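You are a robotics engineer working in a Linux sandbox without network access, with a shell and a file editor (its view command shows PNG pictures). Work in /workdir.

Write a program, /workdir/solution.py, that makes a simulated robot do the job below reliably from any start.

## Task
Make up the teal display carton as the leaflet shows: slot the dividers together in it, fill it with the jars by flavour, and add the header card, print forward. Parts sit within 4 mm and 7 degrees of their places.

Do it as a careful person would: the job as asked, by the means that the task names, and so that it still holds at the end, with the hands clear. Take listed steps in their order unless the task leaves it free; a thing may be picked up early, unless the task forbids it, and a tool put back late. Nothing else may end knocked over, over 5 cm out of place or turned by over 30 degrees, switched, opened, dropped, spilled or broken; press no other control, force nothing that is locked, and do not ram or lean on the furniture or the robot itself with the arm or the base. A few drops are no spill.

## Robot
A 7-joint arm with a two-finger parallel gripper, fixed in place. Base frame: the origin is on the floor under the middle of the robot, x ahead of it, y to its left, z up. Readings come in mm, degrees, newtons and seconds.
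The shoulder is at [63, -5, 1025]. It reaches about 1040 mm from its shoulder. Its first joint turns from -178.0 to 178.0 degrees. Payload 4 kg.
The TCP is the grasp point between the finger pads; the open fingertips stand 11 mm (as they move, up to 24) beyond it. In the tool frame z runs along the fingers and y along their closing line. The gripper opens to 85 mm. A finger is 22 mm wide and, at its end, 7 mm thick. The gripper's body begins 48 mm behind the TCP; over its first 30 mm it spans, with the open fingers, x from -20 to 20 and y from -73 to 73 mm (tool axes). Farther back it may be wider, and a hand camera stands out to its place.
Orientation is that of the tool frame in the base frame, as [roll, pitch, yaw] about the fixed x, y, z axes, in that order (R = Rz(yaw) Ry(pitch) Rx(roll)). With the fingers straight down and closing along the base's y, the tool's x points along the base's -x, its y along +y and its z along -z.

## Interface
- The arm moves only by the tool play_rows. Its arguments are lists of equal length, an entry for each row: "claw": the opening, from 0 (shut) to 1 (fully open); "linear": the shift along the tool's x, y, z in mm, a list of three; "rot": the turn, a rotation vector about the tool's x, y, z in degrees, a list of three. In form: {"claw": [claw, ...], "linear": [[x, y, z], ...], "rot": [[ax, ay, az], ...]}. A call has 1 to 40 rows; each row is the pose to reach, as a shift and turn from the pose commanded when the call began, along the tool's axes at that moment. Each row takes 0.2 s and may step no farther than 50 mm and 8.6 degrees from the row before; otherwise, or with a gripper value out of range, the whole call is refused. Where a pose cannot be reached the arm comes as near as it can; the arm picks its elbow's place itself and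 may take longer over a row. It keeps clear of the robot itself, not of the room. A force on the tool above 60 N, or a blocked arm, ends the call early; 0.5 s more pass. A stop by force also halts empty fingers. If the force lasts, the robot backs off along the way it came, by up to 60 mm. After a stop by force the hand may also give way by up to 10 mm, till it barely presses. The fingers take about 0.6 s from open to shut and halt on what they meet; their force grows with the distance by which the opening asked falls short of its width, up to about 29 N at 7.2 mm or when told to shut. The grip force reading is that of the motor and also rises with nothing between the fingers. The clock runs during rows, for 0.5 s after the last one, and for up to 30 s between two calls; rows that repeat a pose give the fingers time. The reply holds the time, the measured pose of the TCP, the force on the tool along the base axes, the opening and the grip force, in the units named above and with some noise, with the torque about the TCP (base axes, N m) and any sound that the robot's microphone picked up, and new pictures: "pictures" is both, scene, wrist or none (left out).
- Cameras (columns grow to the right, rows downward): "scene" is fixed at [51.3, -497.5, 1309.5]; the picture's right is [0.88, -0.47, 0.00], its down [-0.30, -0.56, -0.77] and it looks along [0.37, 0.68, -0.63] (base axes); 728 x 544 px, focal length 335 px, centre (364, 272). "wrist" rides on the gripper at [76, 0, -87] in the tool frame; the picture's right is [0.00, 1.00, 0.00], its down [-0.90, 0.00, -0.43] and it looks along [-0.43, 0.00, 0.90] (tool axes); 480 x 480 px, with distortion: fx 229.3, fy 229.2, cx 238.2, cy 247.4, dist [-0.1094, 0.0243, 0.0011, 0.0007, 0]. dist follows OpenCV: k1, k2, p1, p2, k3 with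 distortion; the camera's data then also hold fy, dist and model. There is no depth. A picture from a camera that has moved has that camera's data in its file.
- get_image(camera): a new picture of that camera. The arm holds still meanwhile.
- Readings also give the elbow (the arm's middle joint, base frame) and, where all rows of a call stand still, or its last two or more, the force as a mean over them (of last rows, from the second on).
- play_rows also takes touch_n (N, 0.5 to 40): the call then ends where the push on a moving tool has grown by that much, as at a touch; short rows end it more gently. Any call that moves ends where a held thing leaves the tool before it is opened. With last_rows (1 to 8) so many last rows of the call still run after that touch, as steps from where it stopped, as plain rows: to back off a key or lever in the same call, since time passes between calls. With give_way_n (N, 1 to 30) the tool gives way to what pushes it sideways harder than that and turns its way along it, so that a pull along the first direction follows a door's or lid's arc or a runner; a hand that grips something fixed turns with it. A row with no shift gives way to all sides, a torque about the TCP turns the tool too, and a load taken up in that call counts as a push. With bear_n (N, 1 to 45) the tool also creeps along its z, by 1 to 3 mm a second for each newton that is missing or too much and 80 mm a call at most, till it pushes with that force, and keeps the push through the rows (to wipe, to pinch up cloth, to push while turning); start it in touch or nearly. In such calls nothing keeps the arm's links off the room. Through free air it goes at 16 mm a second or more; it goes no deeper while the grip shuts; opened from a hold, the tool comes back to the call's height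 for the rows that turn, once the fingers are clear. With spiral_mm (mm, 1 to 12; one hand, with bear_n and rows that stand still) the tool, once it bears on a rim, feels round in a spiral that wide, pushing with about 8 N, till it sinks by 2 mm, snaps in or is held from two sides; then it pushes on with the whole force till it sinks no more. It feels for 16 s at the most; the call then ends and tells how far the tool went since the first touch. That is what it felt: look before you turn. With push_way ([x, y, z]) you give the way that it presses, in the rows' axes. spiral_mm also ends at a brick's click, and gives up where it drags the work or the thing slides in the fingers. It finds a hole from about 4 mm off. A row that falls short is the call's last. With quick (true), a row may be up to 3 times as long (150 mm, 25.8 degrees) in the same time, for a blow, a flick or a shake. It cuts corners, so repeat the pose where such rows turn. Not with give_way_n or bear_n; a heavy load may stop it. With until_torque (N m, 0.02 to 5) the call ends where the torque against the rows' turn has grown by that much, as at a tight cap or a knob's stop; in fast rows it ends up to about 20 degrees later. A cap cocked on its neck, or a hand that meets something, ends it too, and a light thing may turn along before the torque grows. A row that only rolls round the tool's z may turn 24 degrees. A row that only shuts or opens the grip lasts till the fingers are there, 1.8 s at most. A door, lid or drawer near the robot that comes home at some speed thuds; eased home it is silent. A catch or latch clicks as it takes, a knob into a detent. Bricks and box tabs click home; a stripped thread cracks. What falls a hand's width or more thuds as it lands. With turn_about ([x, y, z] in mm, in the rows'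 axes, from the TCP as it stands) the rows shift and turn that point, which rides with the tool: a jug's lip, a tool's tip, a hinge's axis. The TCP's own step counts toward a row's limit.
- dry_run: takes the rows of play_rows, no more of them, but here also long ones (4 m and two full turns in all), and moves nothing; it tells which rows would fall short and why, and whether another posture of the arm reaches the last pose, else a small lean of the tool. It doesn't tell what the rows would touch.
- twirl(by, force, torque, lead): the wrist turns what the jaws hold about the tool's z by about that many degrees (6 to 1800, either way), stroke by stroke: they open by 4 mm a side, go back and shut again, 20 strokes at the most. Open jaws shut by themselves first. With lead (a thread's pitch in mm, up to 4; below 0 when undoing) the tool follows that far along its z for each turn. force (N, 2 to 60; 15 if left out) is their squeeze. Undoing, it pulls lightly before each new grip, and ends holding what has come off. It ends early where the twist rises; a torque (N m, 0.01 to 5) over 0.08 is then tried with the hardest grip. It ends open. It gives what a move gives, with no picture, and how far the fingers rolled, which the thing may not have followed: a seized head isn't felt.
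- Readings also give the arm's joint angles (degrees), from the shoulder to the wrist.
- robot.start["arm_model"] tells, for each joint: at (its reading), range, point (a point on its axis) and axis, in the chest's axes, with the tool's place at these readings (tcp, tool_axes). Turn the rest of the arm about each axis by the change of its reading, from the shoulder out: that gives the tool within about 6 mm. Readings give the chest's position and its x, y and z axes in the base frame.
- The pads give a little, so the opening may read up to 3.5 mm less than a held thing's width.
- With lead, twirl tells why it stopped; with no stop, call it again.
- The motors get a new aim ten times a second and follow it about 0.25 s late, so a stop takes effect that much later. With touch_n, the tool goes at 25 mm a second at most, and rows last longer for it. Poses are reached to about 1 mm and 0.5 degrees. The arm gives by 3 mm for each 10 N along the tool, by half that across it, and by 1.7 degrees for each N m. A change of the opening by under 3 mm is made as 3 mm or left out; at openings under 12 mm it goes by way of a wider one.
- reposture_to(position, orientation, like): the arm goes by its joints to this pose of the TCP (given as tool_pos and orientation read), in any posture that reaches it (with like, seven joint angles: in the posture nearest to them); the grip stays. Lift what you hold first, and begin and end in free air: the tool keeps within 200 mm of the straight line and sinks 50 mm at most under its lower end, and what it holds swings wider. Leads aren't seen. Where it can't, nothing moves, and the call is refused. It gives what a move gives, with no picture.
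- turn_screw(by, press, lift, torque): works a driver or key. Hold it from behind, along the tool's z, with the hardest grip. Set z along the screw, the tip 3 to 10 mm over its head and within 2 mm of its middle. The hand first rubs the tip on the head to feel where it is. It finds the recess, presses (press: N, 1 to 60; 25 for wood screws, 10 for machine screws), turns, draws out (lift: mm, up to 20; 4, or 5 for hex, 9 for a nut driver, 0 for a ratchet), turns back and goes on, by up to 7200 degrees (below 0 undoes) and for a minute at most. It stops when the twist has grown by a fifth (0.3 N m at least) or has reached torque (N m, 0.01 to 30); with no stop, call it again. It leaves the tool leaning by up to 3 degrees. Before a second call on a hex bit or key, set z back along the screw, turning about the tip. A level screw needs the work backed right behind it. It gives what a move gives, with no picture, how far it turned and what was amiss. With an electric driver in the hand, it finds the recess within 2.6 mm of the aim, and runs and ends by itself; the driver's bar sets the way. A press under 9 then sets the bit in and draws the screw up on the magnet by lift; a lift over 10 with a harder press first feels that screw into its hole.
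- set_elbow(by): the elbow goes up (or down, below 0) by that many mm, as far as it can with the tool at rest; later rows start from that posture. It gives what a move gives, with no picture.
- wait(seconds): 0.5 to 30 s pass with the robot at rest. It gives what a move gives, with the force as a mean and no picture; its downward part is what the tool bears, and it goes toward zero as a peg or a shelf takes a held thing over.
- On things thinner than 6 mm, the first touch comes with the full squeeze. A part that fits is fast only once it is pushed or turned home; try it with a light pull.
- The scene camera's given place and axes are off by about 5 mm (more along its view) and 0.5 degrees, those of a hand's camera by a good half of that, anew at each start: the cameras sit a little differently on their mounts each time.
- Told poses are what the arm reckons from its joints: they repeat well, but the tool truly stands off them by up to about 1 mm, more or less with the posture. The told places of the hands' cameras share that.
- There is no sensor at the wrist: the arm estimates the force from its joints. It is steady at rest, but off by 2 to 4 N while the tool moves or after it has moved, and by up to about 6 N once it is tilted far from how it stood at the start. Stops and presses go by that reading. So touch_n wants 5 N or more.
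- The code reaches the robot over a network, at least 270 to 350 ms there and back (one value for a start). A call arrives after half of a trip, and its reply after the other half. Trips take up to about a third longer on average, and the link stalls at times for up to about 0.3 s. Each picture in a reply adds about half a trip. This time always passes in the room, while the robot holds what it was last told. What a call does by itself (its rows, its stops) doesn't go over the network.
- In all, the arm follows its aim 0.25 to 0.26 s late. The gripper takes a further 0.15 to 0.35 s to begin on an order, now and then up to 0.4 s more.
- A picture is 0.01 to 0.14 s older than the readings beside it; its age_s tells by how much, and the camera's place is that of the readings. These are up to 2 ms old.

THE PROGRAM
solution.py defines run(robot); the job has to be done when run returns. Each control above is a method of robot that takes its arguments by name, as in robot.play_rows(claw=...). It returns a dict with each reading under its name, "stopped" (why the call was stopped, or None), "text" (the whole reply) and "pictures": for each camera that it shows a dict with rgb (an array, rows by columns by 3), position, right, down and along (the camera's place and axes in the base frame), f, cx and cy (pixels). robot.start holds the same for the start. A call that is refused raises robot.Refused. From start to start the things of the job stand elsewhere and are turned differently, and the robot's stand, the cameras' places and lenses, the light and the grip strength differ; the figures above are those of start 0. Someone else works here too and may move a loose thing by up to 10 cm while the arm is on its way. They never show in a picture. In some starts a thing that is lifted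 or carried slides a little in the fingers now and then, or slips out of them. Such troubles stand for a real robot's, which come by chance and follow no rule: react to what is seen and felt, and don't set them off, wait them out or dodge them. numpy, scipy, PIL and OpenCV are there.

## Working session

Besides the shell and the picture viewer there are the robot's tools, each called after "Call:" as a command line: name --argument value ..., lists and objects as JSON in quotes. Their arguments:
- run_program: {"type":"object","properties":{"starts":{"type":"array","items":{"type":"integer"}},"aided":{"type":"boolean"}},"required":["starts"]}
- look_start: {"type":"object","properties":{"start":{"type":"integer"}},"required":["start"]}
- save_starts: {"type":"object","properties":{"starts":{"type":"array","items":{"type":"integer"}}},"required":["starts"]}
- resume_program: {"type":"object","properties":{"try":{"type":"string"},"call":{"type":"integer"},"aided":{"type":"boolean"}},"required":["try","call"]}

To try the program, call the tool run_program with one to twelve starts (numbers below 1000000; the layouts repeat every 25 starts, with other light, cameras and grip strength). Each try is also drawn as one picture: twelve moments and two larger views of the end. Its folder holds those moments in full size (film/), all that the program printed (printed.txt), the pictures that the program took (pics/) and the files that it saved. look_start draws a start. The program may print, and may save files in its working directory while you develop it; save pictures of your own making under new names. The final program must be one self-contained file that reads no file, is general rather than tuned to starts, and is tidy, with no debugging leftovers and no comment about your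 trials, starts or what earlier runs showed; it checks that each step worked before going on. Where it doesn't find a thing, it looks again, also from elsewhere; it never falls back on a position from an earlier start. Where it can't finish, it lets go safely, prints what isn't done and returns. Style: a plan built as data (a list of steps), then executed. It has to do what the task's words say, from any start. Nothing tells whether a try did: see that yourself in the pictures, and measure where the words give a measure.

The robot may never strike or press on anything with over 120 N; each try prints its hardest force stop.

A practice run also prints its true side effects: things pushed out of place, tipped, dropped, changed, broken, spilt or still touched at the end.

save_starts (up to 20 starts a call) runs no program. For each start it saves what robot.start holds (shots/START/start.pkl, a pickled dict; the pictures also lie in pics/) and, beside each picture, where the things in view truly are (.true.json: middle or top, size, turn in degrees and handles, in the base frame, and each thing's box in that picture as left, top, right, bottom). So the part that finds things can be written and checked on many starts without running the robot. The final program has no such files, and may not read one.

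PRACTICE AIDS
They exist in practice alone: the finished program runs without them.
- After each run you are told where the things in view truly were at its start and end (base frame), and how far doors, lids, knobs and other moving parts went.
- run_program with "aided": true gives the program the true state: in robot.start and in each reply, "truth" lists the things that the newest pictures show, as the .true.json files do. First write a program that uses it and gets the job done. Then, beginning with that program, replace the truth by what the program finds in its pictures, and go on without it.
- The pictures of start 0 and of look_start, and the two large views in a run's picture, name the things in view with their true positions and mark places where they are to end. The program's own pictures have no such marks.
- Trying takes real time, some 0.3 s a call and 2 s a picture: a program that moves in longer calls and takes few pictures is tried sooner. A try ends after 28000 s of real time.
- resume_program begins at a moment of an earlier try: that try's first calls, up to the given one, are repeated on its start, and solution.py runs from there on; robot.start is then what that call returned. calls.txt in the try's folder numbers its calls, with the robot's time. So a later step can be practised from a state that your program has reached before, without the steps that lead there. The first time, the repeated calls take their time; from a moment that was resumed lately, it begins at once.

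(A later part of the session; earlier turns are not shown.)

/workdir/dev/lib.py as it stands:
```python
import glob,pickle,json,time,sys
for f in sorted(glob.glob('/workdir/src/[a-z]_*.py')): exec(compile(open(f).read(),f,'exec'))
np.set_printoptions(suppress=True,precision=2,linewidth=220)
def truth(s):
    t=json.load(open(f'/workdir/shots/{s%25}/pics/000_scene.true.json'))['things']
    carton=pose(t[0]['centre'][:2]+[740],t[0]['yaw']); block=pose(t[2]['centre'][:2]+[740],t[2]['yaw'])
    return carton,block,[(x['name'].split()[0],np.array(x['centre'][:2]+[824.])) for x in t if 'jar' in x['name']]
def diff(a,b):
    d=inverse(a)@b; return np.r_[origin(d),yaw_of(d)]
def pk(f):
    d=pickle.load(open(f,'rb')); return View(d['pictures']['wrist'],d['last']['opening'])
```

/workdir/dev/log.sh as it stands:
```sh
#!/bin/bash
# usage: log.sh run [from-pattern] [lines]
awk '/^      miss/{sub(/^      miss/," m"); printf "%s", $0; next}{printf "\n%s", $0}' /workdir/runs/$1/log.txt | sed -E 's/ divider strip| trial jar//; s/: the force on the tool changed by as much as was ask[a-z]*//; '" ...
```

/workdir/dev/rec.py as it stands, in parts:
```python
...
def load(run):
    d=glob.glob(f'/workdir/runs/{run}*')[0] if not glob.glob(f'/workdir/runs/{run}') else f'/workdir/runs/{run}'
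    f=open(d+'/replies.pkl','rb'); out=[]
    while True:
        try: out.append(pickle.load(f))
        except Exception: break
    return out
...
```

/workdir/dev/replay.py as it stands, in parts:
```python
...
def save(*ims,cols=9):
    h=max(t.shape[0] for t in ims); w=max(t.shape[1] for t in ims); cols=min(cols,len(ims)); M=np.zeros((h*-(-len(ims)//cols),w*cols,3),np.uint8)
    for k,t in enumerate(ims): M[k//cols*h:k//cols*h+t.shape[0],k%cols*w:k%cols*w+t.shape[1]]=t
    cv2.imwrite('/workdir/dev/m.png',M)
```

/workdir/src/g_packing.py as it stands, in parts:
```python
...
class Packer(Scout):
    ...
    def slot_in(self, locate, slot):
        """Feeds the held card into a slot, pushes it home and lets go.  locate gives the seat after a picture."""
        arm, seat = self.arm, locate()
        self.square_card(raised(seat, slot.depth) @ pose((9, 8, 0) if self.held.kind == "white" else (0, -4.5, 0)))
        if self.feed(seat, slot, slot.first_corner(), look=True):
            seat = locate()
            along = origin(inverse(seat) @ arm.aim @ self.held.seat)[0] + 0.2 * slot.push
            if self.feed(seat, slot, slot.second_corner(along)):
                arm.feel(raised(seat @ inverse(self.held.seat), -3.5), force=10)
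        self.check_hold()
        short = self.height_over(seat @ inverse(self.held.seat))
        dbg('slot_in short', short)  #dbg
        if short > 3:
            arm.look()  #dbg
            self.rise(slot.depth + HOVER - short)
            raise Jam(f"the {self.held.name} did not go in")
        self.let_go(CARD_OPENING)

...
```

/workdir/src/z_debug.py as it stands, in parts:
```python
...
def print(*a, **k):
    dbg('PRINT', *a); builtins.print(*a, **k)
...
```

View /workdir/dev/m.png

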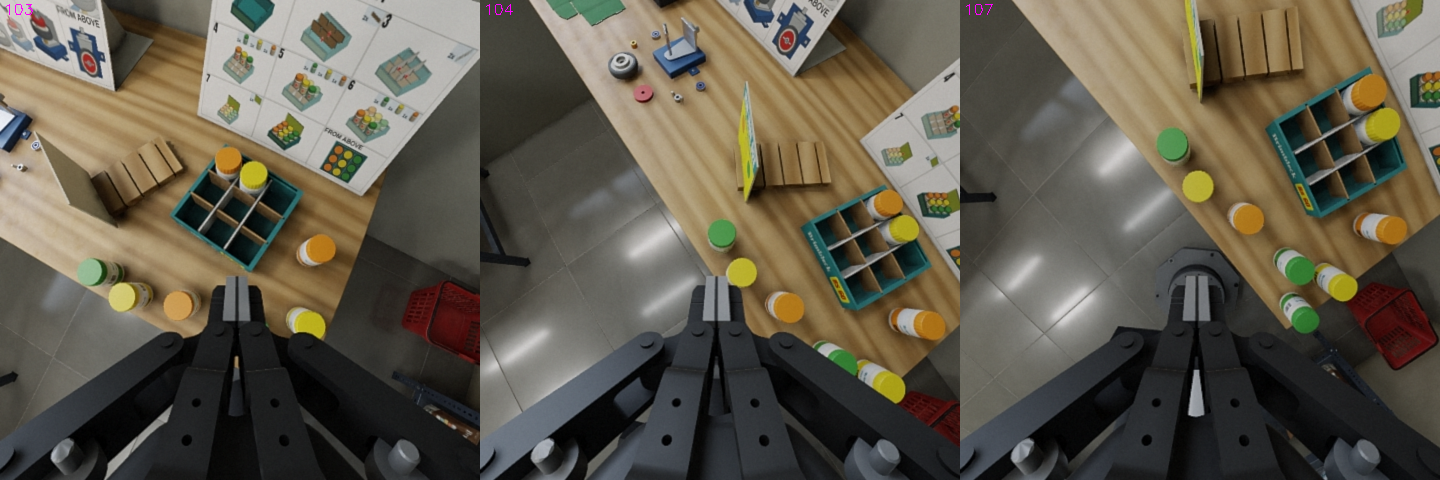

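Call:
run_program --starts '[15,5,4,2,6,7,8,9,10,11,13,14]' --aided true

```text
start 15: the program ran to its end; ended at 816 s after 208 calls; force stops 0; side effects: dm header is still touched; picture: runs/014_start15/film.png
truly, at the start (base frame, mm): display carton middle [563.0, -170.0, 767.0], turned -124.0 degrees; brown divider strip middle [665.0, 82.0, 771.0], turned -130.0 degrees; white divider strip middle [728.0, 29.0, 771.0], turned -130.0 degrees; brown divider strip middle [696.0, 56.0, 771.0], turned -130.0 degrees; white divider strip middle [759.0, 3.0, 771.0], turned -130.0 degrees; header card middle [789.0, -22.0, 821.0], turned -130.0 degrees; orange trial jar middle [674.0, 201.0, 782.0], turned 178.0 degrees; orange trial jar middle [465.0, -16.0, 782.0], turned -53.0 degrees; orange trial jar middle [424.0, -263.0, 782.0], turned -54.0 degrees; lemon trial jar middle [492.0, 67.0, 782.0], turned -34.0 degrees; lemon trial jar middle [337.0, -179.0, 782.0], turned -163.0 degrees; lemon trial jar middle [514.0, -347.0, 782.0], turned 53.0 degrees; guava trial jar middle [590.0, 132.0, 782.0], turned 179.0 degrees; guava trial jar middle [384.0, -46.0, 782.0], turned -135.0 degrees; guava trial jar middle [301.0, -97.0, 782.0], turned -116.0 degrees; slotted block middle [730.0, 28.0, 751.0], turned -130.0 degrees
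truly, at the end (base frame, mm): display carton middle [567.0, -163.0, 767.0], turned -119.0 degrees; brown divider strip middle [588.0, -175.0, 769.0], turned -119.0 degrees; white divider strip middle [577.0, -137.0, 769.0], turned 151.0 degrees; brown divider strip middle [538.0, -147.0, 769.0], turned -119.0 degrees; white divider strip middle [549.0, -186.0, 769.0], turned 152.0 degrees; header card middle [644.0, -199.0, 867.0], turned -119.0 degrees; orange trial jar middle [640.0, -140.0, 786.0], turned 144.0 degrees; orange trial jar middle [540.0, -84.0, 786.0], turned -156.0 degrees; orange trial jar middle [591.0, -112.0, 786.0], turned 23.0 degrees; lemon trial jar middle [563.0, -162.0, 786.0], turned 32.0 degrees; lemon trial jar middle [512.0, -135.0, 786.0], turned 164.0 degrees; lemon trial jar middle [614.0, -189.0, 786.0], turned 117.0 degrees; guava trial jar middle [586.0, -239.0, 786.0], turned -180.0 degrees; guava trial jar middle [535.0, -212.0, 786.0], turned -29.0 degrees; guava trial jar middle [485.0, -183.0, 786.0], turned 10.0 degrees; drink mix display leaflet middle [801.0, -296.0, 873.0], turned -130.0 degrees
Could not slot in the front brown divider: the brown card did not go in
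Could not slot in the front brown divider: the brown card did not go in
Could not slot in the front brown divider: the brown card did not go in
Could not put the guava jar in the back row: the guava jar is not where it was
Could not add the header card, print forward: the carton is not where it was
Could not add the header card, print forward: the carton is not where it was
Could not add the header card, print forward: the carton is not where it was
Could not add the header card, print forward: the carton is not where it was

start 5: the program ran to its end; ended at 702 s after 194 calls; force stops 0; side effects: none; picture: runs/014_start5/film.png
truly, at the start (base frame, mm): display carton middle [623.0, 327.0, 767.0], turned -44.0 degrees; brown divider strip middle [413.0, 461.0, 771.0], turned -39.0 degrees; white divider strip middle [465.0, 524.0, 771.0], turned -39.0 degrees; brown divider strip middle [439.0, 492.0, 771.0], turned -39.0 degrees; white divider strip middle [491.0, 556.0, 771.0], turned -39.0 degrees; header card middle [516.0, 586.0, 821.0], turned -39.0 degrees; orange trial jar middle [329.0, 604.0, 782.0], turned -29.0 degrees; orange trial jar middle [491.0, 220.0, 782.0], turned 22.0 degrees; orange trial jar middle [774.0, 232.0, 782.0], turned -145.0 degrees; lemon trial jar middle [425.0, 284.0, 782.0], turned 51.0 degrees; lemon trial jar middle [652.0, 159.0, 782.0], turned 45.0 degrees; lemon trial jar middle [840.0, 285.0, 782.0], turned 47.0 degrees; guava trial jar middle [344.0, 338.0, 782.0], turned 149.0 degrees; guava trial jar middle [562.0, 180.0, 782.0], turned 33.0 degrees; guava trial jar middle [626.0, 71.0, 782.0], turned -140.0 degrees; wing nut middle [205.0, 658.0, 749.0], turned -25.0 degrees
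truly, at the end (base frame, mm): display carton middle [610.0, 318.0, 767.0], turned -47.0 degrees; brown divider strip middle [628.0, 335.0, 769.0], turned 133.0 degrees; white divider strip middle [587.0, 336.0, 769.0], turned -136.0 degrees; brown divider strip middle [586.0, 296.0, 769.0], turned 133.0 degrees; white divider strip middle [627.0, 294.0, 769.0], turned -136.0 degrees; header card middle [674.0, 377.0, 819.0], turned -47.0 degrees; orange trial jar middle [610.0, 397.0, 786.0], turned -72.0 degrees; orange trial jar middle [568.0, 357.0, 786.0], turned 63.0 degrees; orange trial jar middle [526.0, 317.0, 786.0], turned -107.0 degrees; lemon trial jar middle [609.0, 317.0, 786.0], turned 154.0 degrees; lemon trial jar middle [650.0, 353.0, 786.0], turned 5.0 degrees; lemon trial jar middle [565.0, 277.0, 786.0], turned 116.0 degrees; guava trial jar middle [604.0, 233.0, 786.0], turned 131.0 degrees; guava trial jar middle [646.0, 274.0, 786.0], turned 123.0 degrees; guava trial jar middle [689.0, 313.0, 786.0], turned -159.0 degrees; slotted block middle [437.0, 498.0, 751.0], turned -59.0 degrees
Could not put the lemon jar in the back row: the lemon jar has slipped out of the fingers
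The display is made up.

start 4: the program ran to its end; ended at 616 s after 165 calls; force stops 0; side effects: none; picture: runs/014_start4/film.png
truly, at the start (base frame, mm): display carton middle [613.0, -155.0, 767.0], turned 137.0 degrees; brown divider strip middle [732.0, 22.0, 771.0], turned -129.0 degrees; white divider strip middle [796.0, -29.0, 771.0], turned -129.0 degrees; brown divider strip middle [764.0, -4.0, 771.0], turned -129.0 degrees; white divider strip middle [828.0, -55.0, 771.0], turned -129.0 degrees; header card middle [858.0, -79.0, 821.0], turned -129.0 degrees; orange trial jar middle [680.0, 127.0, 782.0], turned 172.0 degrees; orange trial jar middle [502.0, -64.0, 782.0], turned 118.0 degrees; orange trial jar middle [438.0, -302.0, 782.0], turned -36.0 degrees; lemon trial jar middle [534.0, 27.0, 782.0], turned -34.0 degrees; lemon trial jar middle [399.0, -230.0, 782.0], turned 135.0 degrees; lemon trial jar middle [540.0, -383.0, 782.0], turned 117.0 degrees; guava trial jar middle [608.0, 86.0, 782.0], turned -52.0 degrees; guava trial jar middle [398.0, -102.0, 782.0], turned 3.0 degrees; guava trial jar middle [342.0, -177.0, 782.0], turned -93.0 degrees
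truly, at the end (base frame, mm): display carton middle [619.0, -155.0, 767.0], turned 136.0 degrees; brown divider strip middle [602.0, -172.0, 769.0], turned 136.0 degrees; white divider strip middle [642.0, -171.0, 769.0], turned -135.0 degrees; brown divider strip middle [642.0, -131.0, 769.0], turned 136.0 degrees; white divider strip middle [602.0, -132.0, 769.0], turned -135.0 degrees; header card middle [560.0, -215.0, 819.0], turned 136.0 degrees; orange trial jar middle [624.0, -232.0, 786.0], turned 140.0 degrees; orange trial jar middle [704.0, -150.0, 786.0], turned -174.0 degrees; orange trial jar middle [663.0, -191.0, 786.0], turned -28.0 degrees; lemon trial jar middle [623.0, -152.0, 786.0], turned -84.0 degrees; lemon trial jar middle [662.0, -111.0, 786.0], turned 146.0 degrees; lemon trial jar middle [583.0, -192.0, 786.0], turned 135.0 degrees; guava trial jar middle [541.0, -151.0, 786.0], turned -106.0 degrees; guava trial jar middle [582.0, -111.0, 786.0], turned -146.0 degrees; guava trial jar middle [621.0, -71.0, 786.0], turned 127.0 degrees; slotted block middle [798.0, -32.0, 751.0], turned -130.0 degrees
The display is made up.

start 2: the program ran to its end; ended at 631 s after 172 calls; force stops 0; side effects: none; picture: runs/014_start2/film.png
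truly, at the start (base frame, mm): display carton middle [565.0, -240.0, 767.0], turned -131.0 degrees; brown divider strip middle [745.0, -4.0, 771.0], turned -158.0 degrees; white divider strip middle [775.0, -80.0, 771.0], turned -158.0 degrees; brown divider strip middle [760.0, -42.0, 771.0], turned -158.0 degrees; white divider strip middle [790.0, -119.0, 771.0], turned -158.0 degrees; header card middle [805.0, -155.0, 821.0], turned -158.0 degrees; orange trial jar middle [711.0, 93.0, 782.0], turned -47.0 degrees; orange trial jar middle [461.0, -86.0, 782.0], turned -54.0 degrees; orange trial jar middle [366.0, -365.0, 782.0], turned 70.0 degrees; lemon trial jar middle [529.0, -32.0, 782.0], turned -37.0 degrees; lemon trial jar middle [364.0, -248.0, 782.0], turned 112.0 degrees; lemon trial jar middle [497.0, -418.0, 782.0], turned 70.0 degrees; guava trial jar middle [581.0, 48.0, 782.0], turned -119.0 degrees; guava trial jar middle [334.0, -160.0, 782.0], turned 84.0 degrees; guava trial jar middle [271.0, -225.0, 782.0], turned 115.0 degrees; slotted block middle [776.0, -83.0, 751.0], turned -158.0 degrees
truly, at the end (base frame, mm): display carton middle [573.0, -238.0, 767.0], turned -129.0 degrees; brown divider strip middle [592.0, -254.0, 769.0], turned -129.0 degrees; white divider strip middle [587.0, -214.0, 769.0], turned 141.0 degrees; brown divider strip middle [547.0, -218.0, 769.0], turned -129.0 degrees; white divider strip middle [551.0, -258.0, 769.0], turned 141.0 degrees; header card middle [638.0, -293.0, 819.0], turned -129.0 degrees; orange trial jar middle [649.0, -226.0, 786.0], turned -80.0 degrees; orange trial jar middle [561.0, -155.0, 786.0], turned -135.0 degrees; orange trial jar middle [605.0, -192.0, 786.0],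 turned 140.0 degrees; lemon trial jar middle [569.0, -236.0, 786.0], turned -71.0 degrees; lemon trial jar middle [526.0, -200.0, 786.0], turned 88.0 degrees; lemon trial jar middle [616.0, -271.0, 786.0], turned 124.0 degrees; guava trial jar middle [576.0, -317.0, 786.0], turned -135.0 degrees; guava trial jar middle [534.0, -279.0, 786.0], turned -150.0 degrees; guava trial jar middle [489.0, -244.0, 786.0], turned 81.0 degrees; drink mix display leaflet middle [760.0, -430.0, 873.0], turned -137.0 degrees
Could not put the guava jar in the middle row: the guava jar has slipped out of the fingers
The display is made up.

start 6: the program ran to its end; ended at 728 s after 195 calls; force stops 0; side effects: none; picture: runs/014_start6/film.png
truly, at the start (base frame, mm): display carton middle [607.0, -184.0, 767.0], turned 56.0 degrees; brown divider strip middle [700.0, 26.0, 771.0], turned -107.0 degrees; white divider strip middle [779.0, 3.0, 771.0], turned -107.0 degrees; brown divider strip middle [740.0, 14.0, 771.0], turned -107.0 degrees; white divider strip middle [818.0, -9.0, 771.0], turned -107.0 degrees; header card middle [856.0, -20.0, 821.0], turned -107.0 degrees; orange trial jar middle [707.0, 184.0, 782.0], turned 41.0 degrees; orange trial jar middle [466.0, -27.0, 782.0], turned -58.0 degrees; orange trial jar middle [422.0, -274.0, 782.0], turned 173.0 degrees; lemon trial jar middle [514.0, 38.0, 782.0], turned -142.0 degrees; lemon trial jar middle [295.0, -220.0, 782.0], turned 66.0 degrees; lemon trial jar middle [504.0, -349.0, 782.0], turned -147.0 degrees; guava trial jar middle [592.0, 104.0, 782.0], turned 103.0 degrees; guava trial jar middle [437.0, -119.0, 782.0], turned -57.0 degrees; guava trial jar middle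 [336.0, -153.0, 782.0], turned -35.0 degrees; slotted block middle [782.0, 2.0, 751.0], turned -107.0 degrees
truly, at the end (base frame, mm): display carton middle [608.0, -178.0, 767.0], turned 58.0 degrees; brown divider strip middle [587.0, -165.0, 769.0], turned -122.0 degrees; white divider strip middle [596.0, -205.0, 769.0], turned 148.0 degrees; brown divider strip middle [635.0, -196.0, 769.0], turned -122.0 degrees; white divider strip middle [626.0, -156.0, 769.0], turned 148.0 degrees; header card middle [455.0, -81.0, 741.0], turned 58.0 degrees; orange trial jar middle [532.0, -198.0, 786.0], turned -26.0 degrees; orange trial jar middle [629.0, -259.0, 786.0], turned -143.0 degrees; orange trial jar middle [581.0, -229.0, 786.0], turned 138.0 degrees; lemon trial jar middle [612.0, -181.0, 786.0], turned -79.0 degrees; lemon trial jar middle [659.0, -212.0, 786.0], turned 39.0 degrees; lemon trial jar middle [564.0, -149.0, 786.0], turned -86.0 degrees; guava trial jar middle [594.0, -102.0, 786.0], turned 115.0 degrees; guava trial jar middle [641.0, -132.0, 786.0], turned -94.0 degrees; guava trial jar middle [690.0, -164.0, 786.0], turned -82.0 degrees; slotted block middle [748.0, 16.0, 751.0], turned -126.0 degrees
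Could not slot in the front brown divider: the brown card did not go in
Could not put the guava jar in the back row: the guava jar is not where it was
Could not put the guava jar in the front row: the carton is not where it was
Could not put the guava jar in the front row: the carton is not where it was
Could not add the header card, print forward: the header card did not go in
The display is made up.

start 7: the program ran to its end; ended at 631 s after 170 calls; force stops 0; side effects: none; picture: runs/014_start7/film.png
truly, at the start (base frame, mm): display carton middle [716.0, -69.0, 767.0], turned 179.0 degrees; brown divider strip middle [619.0, 152.0, 771.0], turned -91.0 degrees; white divider strip middle [701.0, 151.0, 771.0], turned -91.0 degrees; brown divider strip middle [660.0, 152.0, 771.0], turned -91.0 degrees; white divider strip middle [742.0, 151.0, 771.0], turned -91.0 degrees; header card middle [781.0, 150.0, 821.0], turned -91.0 degrees; orange trial jar middle [592.0, 331.0, 782.0], turned 126.0 degrees; orange trial jar middle [505.0, -43.0, 782.0], turned 93.0 degrees; orange trial jar middle [630.0, -210.0, 782.0], turned 15.0 degrees; lemon trial jar middle [507.0, 45.0, 782.0], turned -23.0 degrees; lemon trial jar middle [527.0, -241.0, 782.0], turned 102.0 degrees; lemon trial jar middle [760.0, -222.0, 782.0], turned 10.0 degrees; guava trial jar middle [549.0, 161.0, 782.0], turned 13.0 degrees; guava trial jar middle [452.0, -116.0, 782.0], turned 105.0 degrees; guava trial jar middle [443.0, -208.0, 782.0], turned 176.0 degrees; slotted block middle [704.0, 151.0, 751.0], turned -91.0 degrees
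truly, at the end (base frame, mm): display carton middle [720.0, -69.0, 767.0], turned 179.0 degrees; brown divider strip middle [720.0, -94.0, 769.0], turned 179.0 degrees; white divider strip middle [749.0, -65.0, 769.0], turned 90.0 degrees; brown divider strip middle [721.0, -37.0, 769.0], turned 179.0 degrees; white divider strip middle [692.0, -65.0, 769.0], turned 89.0 degrees; header card middle [719.0, -154.0, 819.0], turned 179.0 degrees; orange trial jar middle [777.0, -124.0, 786.0], turned 88.0 degrees; orange trial jar middle [779.0, -9.0, 786.0], turned -10.0 degrees; orange trial jar middle [779.0, -67.0, 786.0], turned 2.0 degrees; lemon trial jar middle [720.0, -7.0, 786.0], turned -128.0 degrees; lemon trial jar middle [722.0, -123.0, 786.0], turned 108.0 degrees; lemon trial jar middle [721.0, -66.0, 786.0], turned -15.0 degrees; guava trial jar middle [663.0, -122.0, 786.0], turned 15.0 degrees; guava trial jar middle [665.0, -9.0, 786.0], turned 140.0 degrees; guava trial jar middle [664.0, -65.0, 786.0], turned -149.0 degrees; slotted block middle [689.0, 151.0, 751.0], turned -104.0 degrees
The display is made up.

start 8: the program ran to its end; ended at 701 s after 193 calls; force stops 0; side effects: none; picture: runs/014_start8/film.png
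truly, at the start (base frame, mm): display carton middle [446.0, 536.0, 767.0], turned -33.0 degrees; brown divider strip middle [204.0, 643.0, 771.0], turned -56.0 degrees; white divider strip middle [272.0, 688.0, 771.0], turned -56.0 degrees; brown divider strip middle [238.0, 665.0, 771.0], turned -56.0 degrees; white divider strip middle [306.0, 711.0, 771.0], turned -56.0 degrees; header card middle [339.0, 732.0, 821.0], turned -56.0 degrees; orange trial jar middle [69.0, 676.0, 782.0], turned -24.0 degrees; orange trial jar middle [290.0, 380.0, 782.0], turned 30.0 degrees; orange trial jar middle [565.0, 356.0, 782.0], turned 45.0 degrees; lemon trial jar middle [222.0, 432.0, 782.0], turned 43.0 degrees; lemon trial jar middle [483.0, 311.0, 782.0], turned 13.0 degrees; lemon trial jar middle [621.0, 444.0, 782.0], turned -5.0 degrees; guava trial jar middle [162.0, 562.0, 782.0], turned 25.0 degrees; guava trial jar middle [385.0, 291.0, 782.0], turned 51.0 degrees; guava trial jar middle [440.0, 210.0, 782.0], turned 157.0 degrees; slotted block middle [274.0, 690.0, 751.0], turned -56.0 degrees
truly, at the end (base frame, mm): display carton middle [428.0, 508.0, 767.0], turned -39.0 degrees; brown divider strip middle [444.0, 526.0, 769.0], turned 141.0 degrees; white divider strip middle [404.0, 522.0, 769.0], turned -129.0 degrees; brown divider strip middle [408.0, 482.0, 769.0], turned 141.0 degrees; white divider strip middle [448.0, 486.0, 769.0], turned -130.0 degrees; header card middle [527.0, 643.0, 741.0], turned -39.0 degrees; orange trial jar middle [418.0, 586.0, 786.0], turned -63.0 degrees; orange trial jar middle [346.0, 495.0, 786.0], turned -29.0 degrees; orange trial jar middle [382.0, 542.0, 786.0], turned 56.0 degrees; lemon trial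 jar middle [391.0, 459.0, 786.0], turned 119.0 degrees; lemon trial jar middle [429.0, 504.0, 786.0], turned 55.0 degrees; lemon trial jar middle [463.0, 549.0, 786.0], turned -47.0 degrees; guava trial jar middle [507.0, 513.0, 786.0], turned -86.0 degrees; guava trial jar middle [468.0, 468.0, 786.0], turned 56.0 degrees; guava trial jar middle [435.0, 424.0, 786.0], turned -76.0 degrees; slotted block middle [275.0, 690.0, 751.0], turned -57.0 degrees
Could not add the header card, print forward: the header card did not go in
Could not put the carton back: the lemon jar is not where it was
The display is made up.

start 9: the program ran to its end; ended at 685 s after 186 calls; force stops 0; side effects: none; picture: runs/014_start9/film.png
truly, at the start (base frame, mm): display carton middle [614.0, -152.0, 767.0], turned -138.0 degrees; brown divider strip middle [692.0, 67.0, 771.0], turned -119.0 degrees; white divider strip middle [764.0, 28.0, 771.0], turned -119.0 degrees; brown divider strip middle [728.0, 47.0, 771.0], turned -119.0 degrees; white divider strip middle [800.0, 8.0, 771.0], turned -119.0 degrees; header card middle [834.0, -11.0, 821.0], turned -119.0 degrees; orange trial jar middle [692.0, 183.0, 782.0], turned -4.0 degrees; orange trial jar middle [454.0, -30.0, 782.0], turned 35.0 degrees; orange trial jar middle [493.0, -309.0, 782.0], turned 42.0 degrees; lemon trial jar middle [551.0, -5.0, 782.0], turned -29.0 degrees; lemon trial jar middle [391.0, -238.0, 782.0], turned 145.0 degrees; lemon trial jar middle [661.0, -325.0, 782.0], turned -137.0 degrees; guava trial jar middle [586.0, 70.0, 782.0], turned -36.0 degrees; guava trial jar middle [370.0, -123.0, 782.0], turned 20.0 degrees; guava trial jar middle [314.0, -196.0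, 782.0], turned 155.0 degrees; slotted block middle [767.0, 26.0, 751.0], turned -119.0 degrees
truly, at the end (base frame, mm): display carton middle [619.0, -142.0, 767.0], turned -139.0 degrees; brown divider strip middle [635.0, -160.0, 769.0], turned -139.0 degrees; white divider strip middle [638.0, -120.0, 769.0], turned 131.0 degrees; brown divider strip middle [598.0, -117.0, 769.0], turned -139.0 degrees; white divider strip middle [596.0, -157.0, 769.0], turned 131.0 degrees; header card middle [675.0, -207.0, 819.0], turned -139.0 degrees; orange trial jar middle [697.0, -145.0, 786.0], turned -36.0 degrees; orange trial jar middle [623.0, -58.0, 786.0], turned 94.0 degrees; orange trial jar middle [660.0, -101.0, 786.0], turned 80.0 degrees; lemon trial jar middle [617.0, -139.0, 786.0], turned 7.0 degrees; lemon trial jar middle [580.0, -95.0, 786.0], turned -119.0 degrees; lemon trial jar middle [654.0, -181.0, 786.0], turned -103.0 degrees; guava trial jar middle [611.0, -220.0, 786.0], turned -23.0 degrees; guava trial jar middle [574.0, -176.0, 786.0], turned -43.0 degrees; guava trial jar middle [537.0, -133.0, 786.0], turned 101.0 degrees; slotted block middle [771.0, 22.0, 751.0], turned -118.0 degrees
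Could not slot in the front brown divider: the brown card did not go in
Could not check the display: the carton is not where it should be
Could not check the display: the carton is not where it should be
Could not check the display: the carton is not where it should be
Could not check the display: the carton is not where it should be

start 10: the program ran to its end; ended at 66 s after 18 calls; force stops 0; side effects: none; picture: runs/014_start10/film.png
truly, at the start (base frame, mm): display carton middle [604.0, -209.0, 767.0], turned 142.0 degrees; brown divider strip middle [764.0, 81.0, 771.0], turned -160.0 degrees; white divider strip middle [791.0, 3.0, 771.0], turned -160.0 degrees; brown divider strip middle [777.0, 42.0, 771.0], turned -160.0 degrees; white divider strip middle [805.0, -35.0, 771.0], turned -160.0 degrees; header card middle [818.0, -72.0, 821.0], turned -160.0 degrees; orange trial jar middle [619.0, 161.0, 782.0], turned -122.0 degrees; orange trial jar middle [483.0, -50.0, 782.0], turned 53.0 degrees; orange trial jar middle [475.0, -348.0, 782.0], turned 113.0 degrees; lemon trial jar middle [517.0, 14.0, 782.0], turned -42.0 degrees; lemon trial jar middle [403.0, -242.0, 782.0], turned 179.0 degrees; lemon trial jar middle [579.0, -393.0, 782.0], turned 137.0 degrees; guava trial jar middle [575.0, 84.0, 782.0], turned -36.0 degrees; guava trial jar middle [409.0, -114.0, 782.0], turned -52.0 degrees; guava trial jar middle [323.0, -130.0, 782.0], turned 139.0 degrees
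truly, at the end (base frame, mm): display carton middle [604.0, -209.0, 767.0], turned 142.0 degrees; brown divider strip middle [764.0, 81.0, 771.0], turned -160.0 degrees; white divider strip middle [791.0, 3.0, 771.0], turned -160.0 degrees; brown divider strip middle [777.0, 42.0, 771.0], turned -160.0 degrees; white divider strip middle [805.0, -35.0, 771.0], turned -160.0 degrees; header card middle [818.0, -72.0, 821.0], turned -160.0 degrees; orange trial jar middle [619.0, 161.0, 782.0], turned -122.0 degrees; orange trial jar middle [483.0, -50.0, 782.0], turned 53.0 degrees; orange trial jar middle [475.0, -348.0, 782.0], turned 113.0 degrees; lemon trial jar middle [517.0, 14.0, 782.0], turned -42.0 degrees; lemon trial jar middle [403.0, -242.0, 782.0], turned 179.0 degrees; lemon trial jar middle [579.0, -393.0, 782.0], turned 137.0 degrees; guava trial jar middle [575.0, 84.0, 782.0], turned -36.0 degrees; guava trial jar middle [409.0, -114.0, 782.0], turned -52.0 degrees; guava trial jar middle [323.0, -130.0, 782.0], turned 139.0 degrees
Could not find the cards and the jars: the cards are not in sight

start 11: the program ran to its end; ended at 654 s after 180 calls; force stops 0; side effects: none; picture: runs/014_start11/film.png
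truly, at the start (base frame, mm): display carton middle [609.0, -184.0, 767.0], turned -138.0 degrees; brown divider strip middle [734.0, 3.0, 771.0], turned -144.0 degrees; white divider strip middle [782.0, -64.0, 771.0], turned -144.0 degrees; brown divider strip middle [758.0, -30.0, 771.0], turned -144.0 degrees; white divider strip middle [806.0, -97.0, 771.0], turned -144.0 degrees; header card middle [829.0, -129.0, 821.0], turned -144.0 degrees; orange trial jar middle [759.0, 116.0, 782.0], turned -62.0 degrees; orange trial jar middle [488.0, -42.0, 782.0], turned -50.0 degrees; orange trial jar middle [456.0, -329.0, 782.0], turned -43.0 degrees; lemon trial jar middle [526.0, 37.0, 782.0], turned -32.0 degrees; lemon trial jar middle [394.0, -281.0, 782.0], turned -67.0 degrees; lemon trial jar middle [535.0, -393.0, 782.0], turned 2.0 degrees; guava trial jar middle [637.0, 43.0, 782.0], turned -22.0 degrees; guava trial jar middle [350.0, -96.0, 782.0], turned -156.0 degrees; guava trial jar middle [306.0, -231.0, 782.0], turned 169.0 degrees
truly, at the end (base frame, mm): display carton middle [618.0, -188.0, 767.0], turned -138.0 degrees; brown divider strip middle [635.0, -207.0, 769.0], turned -138.0 degrees; white divider strip middle [636.0, -167.0, 769.0], turned 132.0 degrees; brown divider strip middle [597.0, -165.0, 769.0], turned -138.0 degrees; white divider strip middle [594.0, -206.0, 769.0], turned 132.0 degrees; header card middle [675.0, -252.0, 819.0], turned -138.0 degrees; orange trial jar middle [696.0, -191.0, 786.0], turned -90.0 degrees; orange trial jar middle [618.0, -105.0, 786.0], turned -110.0 degrees; orange trial jar middle [658.0, -148.0, 786.0], turned -43.0 degrees; lemon trial jar middle [616.0, -186.0, 786.0],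 turned 5.0 degrees; lemon trial jar middle [578.0, -144.0, 786.0], turned -101.0 degrees; lemon trial jar middle [654.0, -228.0, 786.0], turned 46.0 degrees; guava trial jar middle [611.0, -267.0, 786.0], turned -18.0 degrees; guava trial jar middle [534.0, -182.0, 786.0], turned 131.0 degrees; guava trial jar middle [574.0, -225.0, 786.0], turned 126.0 degrees; slotted block middle [787.0, -70.0, 751.0], turned -145.0 degrees
Could not put the lemon jar in the front row: the lemon jar has slipped out of the fingers
Could not add the header card, print forward: there is nothing under the header card
Could not add the header card, print forward: there is nothing under the header card
The display is made up.

start 13: the program ran to its end; ended at 60 s after 17 calls; force stops 0; side effects: none; picture: runs/014_start13/film.png
truly, at the start (base frame, mm): display carton middle [673.0, -154.0, 767.0], turned -135.0 degrees; brown divider strip middle [757.0, 122.0, 771.0], turned -159.0 degrees; white divider strip middle [787.0, 46.0, 771.0], turned -159.0 degrees; brown divider strip middle [772.0, 84.0, 771.0], turned -159.0 degrees; white divider strip middle [802.0, 8.0, 771.0], turned -159.0 degrees; header card middle [816.0, -29.0, 821.0], turned -159.0 degrees; orange trial jar middle [748.0, 240.0, 782.0], turned -135.0 degrees; orange trial jar middle [531.0, -25.0, 782.0], turned -56.0 degrees; orange trial jar middle [488.0, -273.0, 782.0], turned 171.0 degrees; lemon trial jar middle [574.0, 41.0, 782.0], turned 24.0 degrees; lemon trial jar middle [409.0, -195.0, 782.0], turned -77.0 degrees; lemon trial jar middle [596.0, -301.0, 782.0], turned -5.0 degrees; guava trial jar middle [626.0, 151.0, 782.0], turned -126.0 degrees; guava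 trial jar middle [460.0, -134.0, 782.0], turned -43.0 degrees; guava trial jar middle [353.0, -121.0, 782.0], turned -64.0 degrees
truly, at the end (base frame, mm): display carton middle [673.0, -154.0, 767.0], turned -135.0 degrees; brown divider strip middle [757.0, 122.0, 771.0], turned -159.0 degrees; white divider strip middle [787.0, 46.0, 771.0], turned -159.0 degrees; brown divider strip middle [772.0, 84.0, 771.0], turned -159.0 degrees; white divider strip middle [802.0, 8.0, 771.0], turned -159.0 degrees; header card middle [816.0, -29.0, 821.0], turned -159.0 degrees; orange trial jar middle [748.0, 240.0, 782.0], turned -135.0 degrees; orange trial jar middle [531.0, -25.0, 782.0], turned -56.0 degrees; orange trial jar middle [488.0, -273.0, 782.0], turned 171.0 degrees; lemon trial jar middle [574.0, 41.0, 782.0], turned 24.0 degrees; lemon trial jar middle [409.0, -195.0, 782.0], turned -77.0 degrees; lemon trial jar middle [596.0, -301.0, 782.0], turned -5.0 degrees; guava trial jar middle [626.0, 151.0, 782.0], turned -126.0 degrees; guava trial jar middle [460.0, -134.0, 782.0], turned -43.0 degrees; guava trial jar middle [353.0, -121.0, 782.0], turned -64.0 degrees
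Could not find the cards and the jars: some jars are not in sight

start 14: the program ran to its end; ended at 618 s after 171 calls; force stops 0; side effects: none; picture: runs/014_start14/film.png
truly, at the start (base frame, mm): display carton middle [618.0, -184.0, 767.0], turned -47.0 degrees; brown divider strip middle [749.0, 38.0, 771.0], turned -150.0 degrees; white divider strip middle [790.0, -33.0, 771.0], turned -150.0 degrees; brown divider strip middle [769.0, 3.0, 771.0], turned -150.0 degrees; white divider strip middle [811.0, -68.0, 771.0], turned -150.0 degrees; header card middle [830.0, -102.0, 821.0], turned -150.0 degrees; orange trial jar middle [682.0, 114.0, 782.0], turned 126.0 degrees; orange trial jar middle [469.0, -30.0, 782.0], turned -37.0 degrees; orange trial jar middle [520.0, -303.0, 782.0], turned -48.0 degrees; lemon trial jar middle [556.0, 3.0, 782.0], turned -46.0 degrees; lemon trial jar middle [387.0, -223.0, 782.0], turned -10.0 degrees; lemon trial jar middle [471.0, -354.0, 782.0], turned 127.0 degrees; guava trial jar middle [625.0, 44.0, 782.0], turned -56.0 degrees; guava trial jar middle [458.0, -121.0, 782.0], turned -45.0 degrees; guava trial jar middle [371.0, -130.0, 782.0], turned 135.0 degrees
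truly, at the end (base frame, mm): display carton middle [627.0, -184.0, 767.0], turned -46.0 degrees; brown divider strip middle [644.0, -167.0, 769.0], turned 134.0 degrees; white divider strip middle [605.0, -166.0, 769.0], turned -136.0 degrees; brown divider strip middle [603.0, -207.0, 769.0], turned 134.0 degrees; white divider strip middle [643.0, -207.0, 769.0], turned -136.0 degrees; header card middle [691.0, -124.0, 819.0], turned -46.0 degrees; orange trial jar middle [627.0, -107.0, 786.0], turned 107.0 degrees; orange trial jar middle [543.0, -186.0, 786.0], turned -93.0 degrees; orange trial jar middle [586.0, -146.0, 786.0], turned -11.0 degrees; lemon trial jar middle [625.0, -187.0, 786.0], turned -87.0 degrees; lemon trial jar middle [582.0, -226.0, 786.0], turned -43.0 degrees; lemon trial jar middle [664.0, -148.0, 786.0], turned 111.0 degrees; guava trial jar middle [706.0, -189.0, 786.0], turned -72.0 degrees; guava trial jar middle [664.0, -228.0, 786.0], turned 34.0 degrees; guava trial jar middle [623.0, -268.0, 786.0], turned 74.0 degrees; slotted block middle [792.0, -36.0, 751.0], turned -150.0 degrees
Could not slot in the right white divider: the white card did not go in
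The display is made up.
```

```bash
cd /workdir && for s in 15 5 4 2 6 7 8 9 11 14; do echo -n "$s: "; grep -h "squared\|slot_in short" runs/014_start$s/log.txt | sed 's/squared/|q/; s/slot_in short/s/' | tr '\n' ' '; echo; done; W=170 dev/log.sh 014_start6 "===== add the header" 100 | grep -v "TRUE \(orange\|lemon\|guava\|brown\|white\)" | sed -n '8,60p'
```

```text
15: |q -0.10 s -0.10 |q -0.30 s 45.50 |q -0.00 s 45.40 |q 0.10 s 49.00 |q -0.90 s 0.10 |q -0.10 s 0.20 |q 0.16 s -0.20 |q 0.10 s -0.10 |q -0.83 |q -0.10 |q 0.70 |q 0.20 
5: |q -0.40 s 0.10 |q -0.70 s 0.30 |q -0.10 s -0.10 |q 0.46 s 0.10 |q -0.40 s 0.10 |q -0.64 s 0.60 
4: |q -0.30 s 0.20 |q -0.30 s 0.30 |q -0.10 s -0.20 |q -0.50 s 1.10 |q -0.10 s -0.20 |q -0.20 s -0.00 
2: |q -0.90 s 0.90 |q -0.31 s 0.10 |q -0.30 s 0.20 |q -0.01 s 0.00 |q -0.20 s -0.10 |q -1.28 s 1.50 
6: |q -0.20 s -0.00 |q -0.20 s 39.30 |q -1.40 s 0.80 |q -0.10 s 0.10 |q 0.08 s 0.00 |q -0.00 s 0.10 |q -1.91 s 54.70 |q 1.90 s -2.90 
7: |q 0.40 s -0.10 |q -0.71 s 0.80 |q -0.30 s 0.10 |q -0.66 s 0.20 |q -0.30 s -0.20 |q -0.78 s 1.50 
8: |q -0.00 s 0.20 |q -0.00 s 0.20 |q -0.20 s 0.20 |q -0.11 s 0.10 |q -0.00 s -0.10 |q -0.21 s 53.90 |q -0.70 s -2.40 
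9: |q -0.10 s -0.00 |q -0.10 s 48.50 |q -1.10 s 0.00 |q 0.80 s -0.50 |q -0.30 s -0.10 |q -0.10 s 0.00 |q -1.45 s 1.00 
11: |q -0.30 s 0.20 |q -0.50 s 0.10 |q 0.10 s -0.20 |q 0.08 s -0.10 |q -0.40 s 0.10 |q -7.79 |q -7.99 |q -0.79 s 0.70 
14: |q -0.10 s -0.00 |q -0.50 s 0.10 |q -0.00 s -0.00 |q 0.04 s 0.00 |q -0.20 s 5.70 |q 5.60 s -0.20 |q 0.10 s -0.10 
grasp header card 2.90
  #177 play_ 5  t650 [712.7 42.9 917.8] F [-1.2 0.1 -2.1] op 2.90  
      TRUE header card (713.0, 42.0, 853.0) -126.00 0 m [-0.91 -0.19 0.07] [-0.2 -0.1 0.07]
  #178 play_ 35 P t658 [535.7 -132.2 950.6] F [-1.4 1.5 -1.4] op 2.90  
      TRUE header card (536.0, -132.0, 886.0) 58.00 0 m [-0.34 -0.2 0.49] [0.2 0.2 0.22]
HELD header <535.9 -132.4 885.2|58.3 0.2 -0.2>
sight_carton <605.7 -175.0 739.7|58.0 -0.0 0.0> moved <1.3 4.1 0.0|-0.1 -0.0 0.0> 0.76
  #179 play_ 15 T t662 [537 -131.1 932.2] F [-0.8 2.6 -1.1] op 2.90 stopped in row 15 
      TRUE header card (537.0, -131.0, 867.0) 58.00 0 m [-0.46 -0.06 6.09] [0.1 -0.3 -0.17]
squared -1.91
  #180 play_ 2  t663 [537.2 -131.2 945] F [-0.5 1.7 -2.5] op 2.90  
      TRUE header card (537.0, -132.0, 880.0) 58.00 0 m [-0.02 0.22 0.89] [0.1 -0 -0]
  #181 play_ 40 T t672 [529.3 -131.9 938.4] F [-0.9 1.2 4.4] op 2.90  
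      TRUE header card (532.0, -128.0, 873.0) 58.00 4
  #182 play_ 25 TP t678 [528.1 -137.2 936.9] F [2.1 7.3 10.5] op 2.90  
      TRUE display carton (608.0, -178.0, 767.0) 58.00 0
      TRUE header card (530.0, -133.0, 872.0) 58.00 3
slot_in short 54.70
  #183 get_image P
      TRUE header card (530.0, -134.0, 872.0) 58.00 3
  #184 play_ 2  t680 [525.2 -141.2 941.9] F [-0.9 1.9 -1.5] op 2.90  
      TRUE header card (527.0, -137.0, 877.0) 58.00 3
PRINT Could not add the header card, print forward: the header card did not go in
  #185 play_ 11 P t683 [533.3 -128.8 949] F [-1.6 0.8 1.1] op 2.90  
      TRUE header card (533.0, -129.0, 884.0) 58.00 1 m [-0.45 0.09 0.8] [-0.1 0.2 -0.07]
HELD header <533.2 -128.8 885.5|57.9 0.2 0.1>
sight_carton <601.0 -173.4 739.7|58.2 -0.0 0.0> moved <-1.1 4.8 0.0|0.2 -0.0 0.0> 0.79
  #186 play_ 15 T t687 [531.7 -131.4 934.1] F [-1.6 1.6 3.5] op 2.90 stopped in row 15 
      TRUE header card (532.0, -131.0, 869.0) 59.00 0 m [1.16 0.45 9.9] [-0 0.5 0.3]
squared 1.90
  #187 play_ 1  t688 [532 -129.8 942.7] F [-0.5 1.6 -1.8] op 2.90  
      TRUE header card (532.0, -130.0, 878.0) 59.00 1 m [-1.51 -0.58 -1.41] [0.2 -0.5 0]
  #188 play_ 40 T t697 [526.6 -129.5 936.4] F [-1.9 2.2 -1.8] op 2.90  
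      TRUE header card (529.0, -126.0, 872.0) 58.00 3 m [-1.36 -0.38 -1.08] [0.01 -0.44 -0.2]
  #189 play_ 24 TP t703 [521.7 -138.8 932.4] F [-2.6 2.5 -0.4] op 2.90  
      TRUE header card (523.0, -135.0, 868.0) 58.00 3 m [-0.88 0.35 -0.95] [0.01 -0.44 -0.2]
sight_carton <598.0 -170.9 739.7|58.0 -0.0 0.0> moved <0.5 3.9 -0.0|-0.2 -0.0 0.0> 0.54
  #190 play_ 40 T t712 [522.7 -131.3 929] F [-1 1.4 -0.8] op 2.90  
      TRUE header card (523.0, -130.0, 864.0) 57.00 0 m [-0.74 -0.33 -0.99] [-0.3 -0.07 -0.05]
  #191 play_ 16 T t716 [523.9 -127.3 924.6] F [-0.6 1.8 -0.5] op 2.90  
      TRUE header card (524.0, -127.0, 860.0) 58.00 1 m [-0.65 0.05 -0.5] [-0 0.1 -0.14]
  #192 play_ 12 T t720 [525.3 -124 881.2] F [-0.8 1 0.3] op 2.90  
      TRUE header card (525.0, -124.0, 816.0) 58.00 1 m [-1.04 -0.5 0.6] [0.1 -0.1 -0.14]
slot_in short -2.90
  #193 play_ 2  t721 [525.4 -124.5 879.9] F [-1 0.6 -1.3] op 14.70  
      TRUE header card (522.0, -123.0, 815.0) 58.00 2 m [-0.46 -0.05 -0.82] [0.08 0.02 -0.12]
  #194 play_ 5  t723 [525.7 -124.5 930.2] F [-1.6 1.4 -1.3] op 14.70  
      TRUE header card (495.0, -106.0, 807.0) 58.00 27 m [-0.53 0.21 -0.36] [0.06 0.02 -0.09]
===== put the carton back
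===== check the display
  #195 play_ 20 P t728 [543.7 -152.6 973.2] F [-1.4 1 -0.4] op 0.00  
      TRUE header card (455.0, -81.0, 741.0) 58.00 90 m [0.48 0.59 -0.54] [-0.29 -0.07 0.04]
find_carton <608.0 -178.1 739.7|58.1 -0.0 0.0> 0.98
```

```bash
cd /workdir/dev && cat > t6.py <<'E'
from replay import *
ims=[]
for run,n in (('014_start6',178),('014_start15',None),('014_start11',None),('014_start8',None)):
    L=open(f'/workdir/runs/{run}/log.txt').read().split('===== add the header')[1].split('HELD header')[0]
    import re
    n=int(re.findall(r'#(\d+)',L)[-1])
    R=rec.load(run); r=rec.dec(R[n][2]); print(run,n)
    ims.append(cv2.resize(r['pictures']['wrist']['rgb'][40:400,60:420,::-1],None,fx=1.6,fy=1.6,interpolation=cv2.INTER_CUBIC))
save(*ims,cols=2)
E
python3 t6.py; cd ..; for s in 15 5 4 2 6 7 8 9 11 14; do echo "$s: "; sed -n '/===== put the guava jar in the front/,$p' runs/014_start$s/log.txt | grep "sight_carton\|find_carton" | sed -E 's/.*moved//; s/ -?0.0\|/|/; s/ -0.0 0.0//' | tr '\n' ' '; echo; done
```

```text
014_start6 178
014_start15 186
014_start11 162
014_start8 163
15: 
 <-0.2 -0.7|-0.0> 1.00  <1.3 0.2|-0.1> 0.95  <-1.5 -0.6|0.0> 0.40 find_carton <566.7 -164.6 739.7|-118.8> 0.71  <1.1 -0.6|-0.1> 0.93  <-0.8 0.1|0.5> 0.40 find_carton <566.8 -164.0 739.7|-118.5> 0.72  <1.2 -0.5|-0.1> 0.93  <-0.4 -0.5|0.1> 0.28 find_carton <566.6 -163.5 739.7|-118.4> 0.80  <1.3 -0.6|-0.0> 0.93  <-1.8 0.4|0.1> 0.40 
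5: 
 <-0.2 -0.8|0.1> 1.00 find_carton <542.2 275.4 739.5|-44.6> 1.00  <0.9 1.1|0.1> 0.90  <-0.7 -0.1|0.2> 0.45 find_carton <639.5 347.1 739.5|-46.3> 0.54 find_carton <612.2 320.7 739.5|-46.3> 0.90 
4: 
 <-0.0 0.5|0.0> 0.98  <-0.7 -1.1|0.1> 0.70  <-0.3 3.9|0.0> 0.80 find_carton <590.5 -184.2 739.4|135.5> 0.47 
2: 
 <-0.2 -0.4|-0.0> 1.00  <0.9 0.2|-0.0> 0.75  <-0.2 -0.2|0.1> 0.85 find_carton <572.9 -237.7 739.7|-128.9> 0.85 
6: 
 <-0.1 -0.3|0.1> 0.33 find_carton <608.7 -177.0 739.7|58.0> 0.71  <-1.0 -0.6|0.1> 0.33 find_carton <608.3 -177.1 739.7|58.0> 0.72  <-0.9 -0.8|0.1> 0.45  <1.3 4.1|-0.1> 0.76  <-1.1 4.8|0.2> 0.79  <0.5 3.9|-0.2> 0.54 find_carton <608.0 -178.1 739.7|58.1> 0.98 
7: 
 <-0.1 0.0|0.0> 0.98  <0.0 0.3|0.3> 0.75  <-0.5 0.1|-0.1> 0.80 find_carton <720.4 -70.0 740.8|179.5> 0.70 
8: 
 <0.1 0.1|0.0> 1.00 find_carton <385.3 438.5 739.4|-33.5> 1.00  <-0.2 3.9|0.1> 0.88  <-0.5 3.7|0.1> 0.88  <-0.2 4.5|-0.1> 0.93 find_carton <387.8 444.1 739.4|-33.4> 0.68 find_carton <428.8 507.0 739.4|-39.1> 0.88 find_carton <428.4 506.8 739.4|-39.1> 0.82 
9: 
 <0.1 -0.2|0.1> 0.95  <0.2 0.1|-0.0> 0.75  <-0.4 0.2|0.1> 0.82 find_carton <624.4 -147.7 739.3|-138.9> 0.54 find_carton <623.7 -147.3 739.3|-138.7> 0.54 find_carton <623.9 -147.4 739.3|-138.7> 0.54 
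11: 
 <0.3 -0.3|-0.0> 0.98  <-0.3 1.7|0.1> 0.95 find_carton <621.2 -193.4 739.4|-137.3> 0.51  <-0.2 -0.9|-0.6> 0.64 find_carton <617.5 -188.9 739.4|-137.8> 0.66  <-0.0 1.2|-0.1> 0.98  <-0.5 0.1|-0.1> 0.89 find_carton <644.4 -217.7 739.4|-138.0> 0.63 
14: 
 <-0.0 0.2|0.0> 0.93  <0.2 0.4|-0.0> 0.88  <-0.2 -0.1|0.1> 0.90 find_carton <627.8 -184.3 739.7|-46.2> 0.72 
```

View /workdir/dev/m.png

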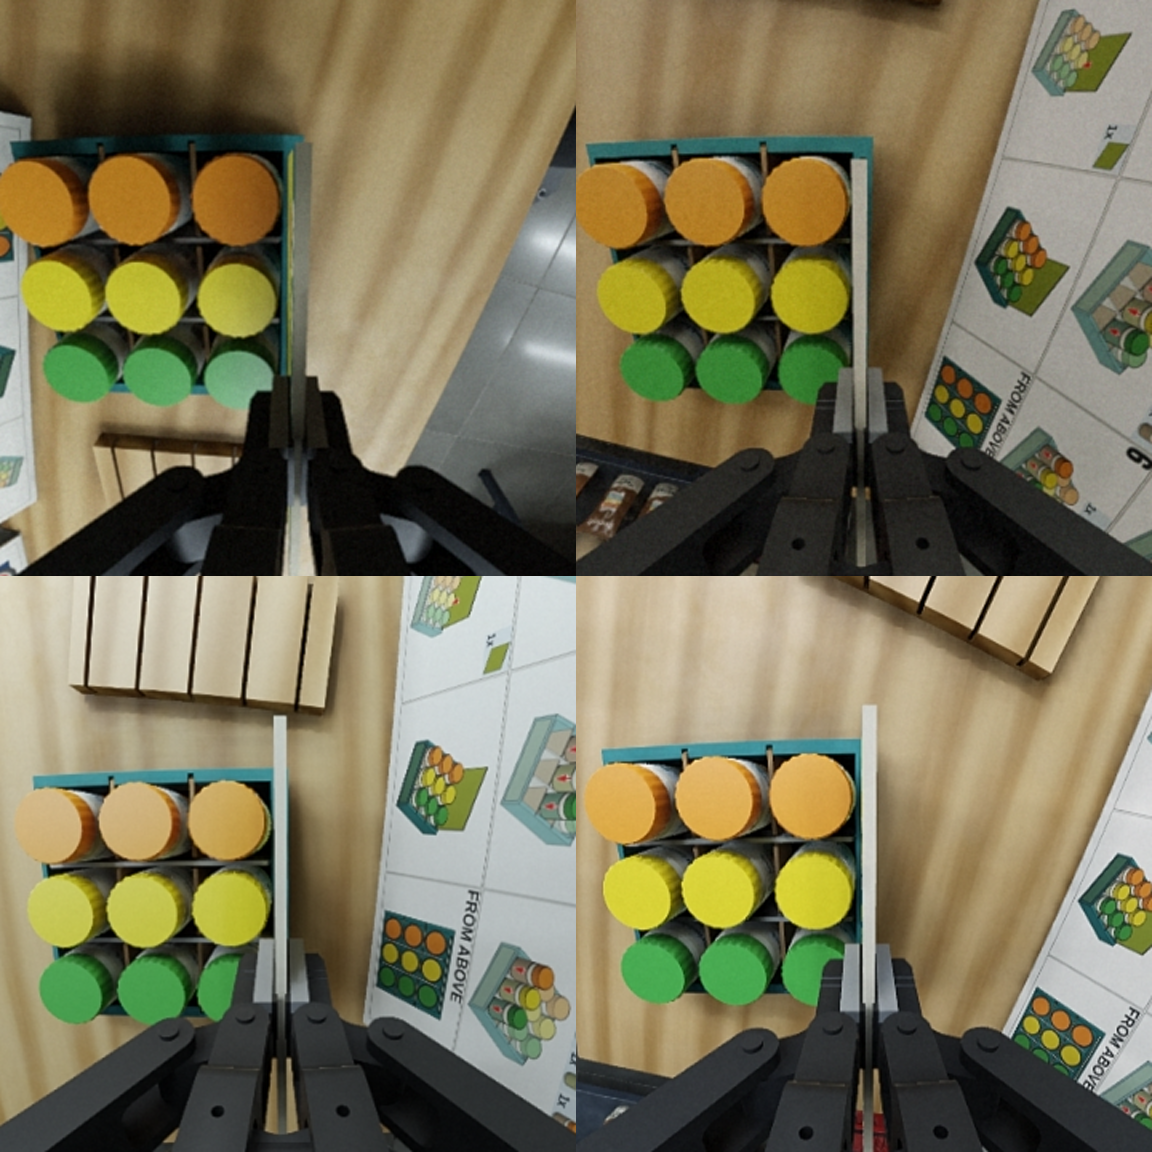

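```bash
cd /workdir && ls runs/014_start8 runs/014_start8/film; python3 -c "
from PIL import Image
im=Image.open('runs/014_start8/film.png'); print(im.size)"
```

```text
runs/014_start8:
calls.txt
film
film.png
log.txt
pics
printed.txt
replies.pkl
solution.py

runs/014_start8/film:
00_0s.png
01_21s.png
02_50s.png
03_85s.png
04_117s.png
05_166s.png
06_212s.png
07_277s.png
08_349s.png
09_460s.png
10_572s.png
11_701s.png
(1280, 1000)
```

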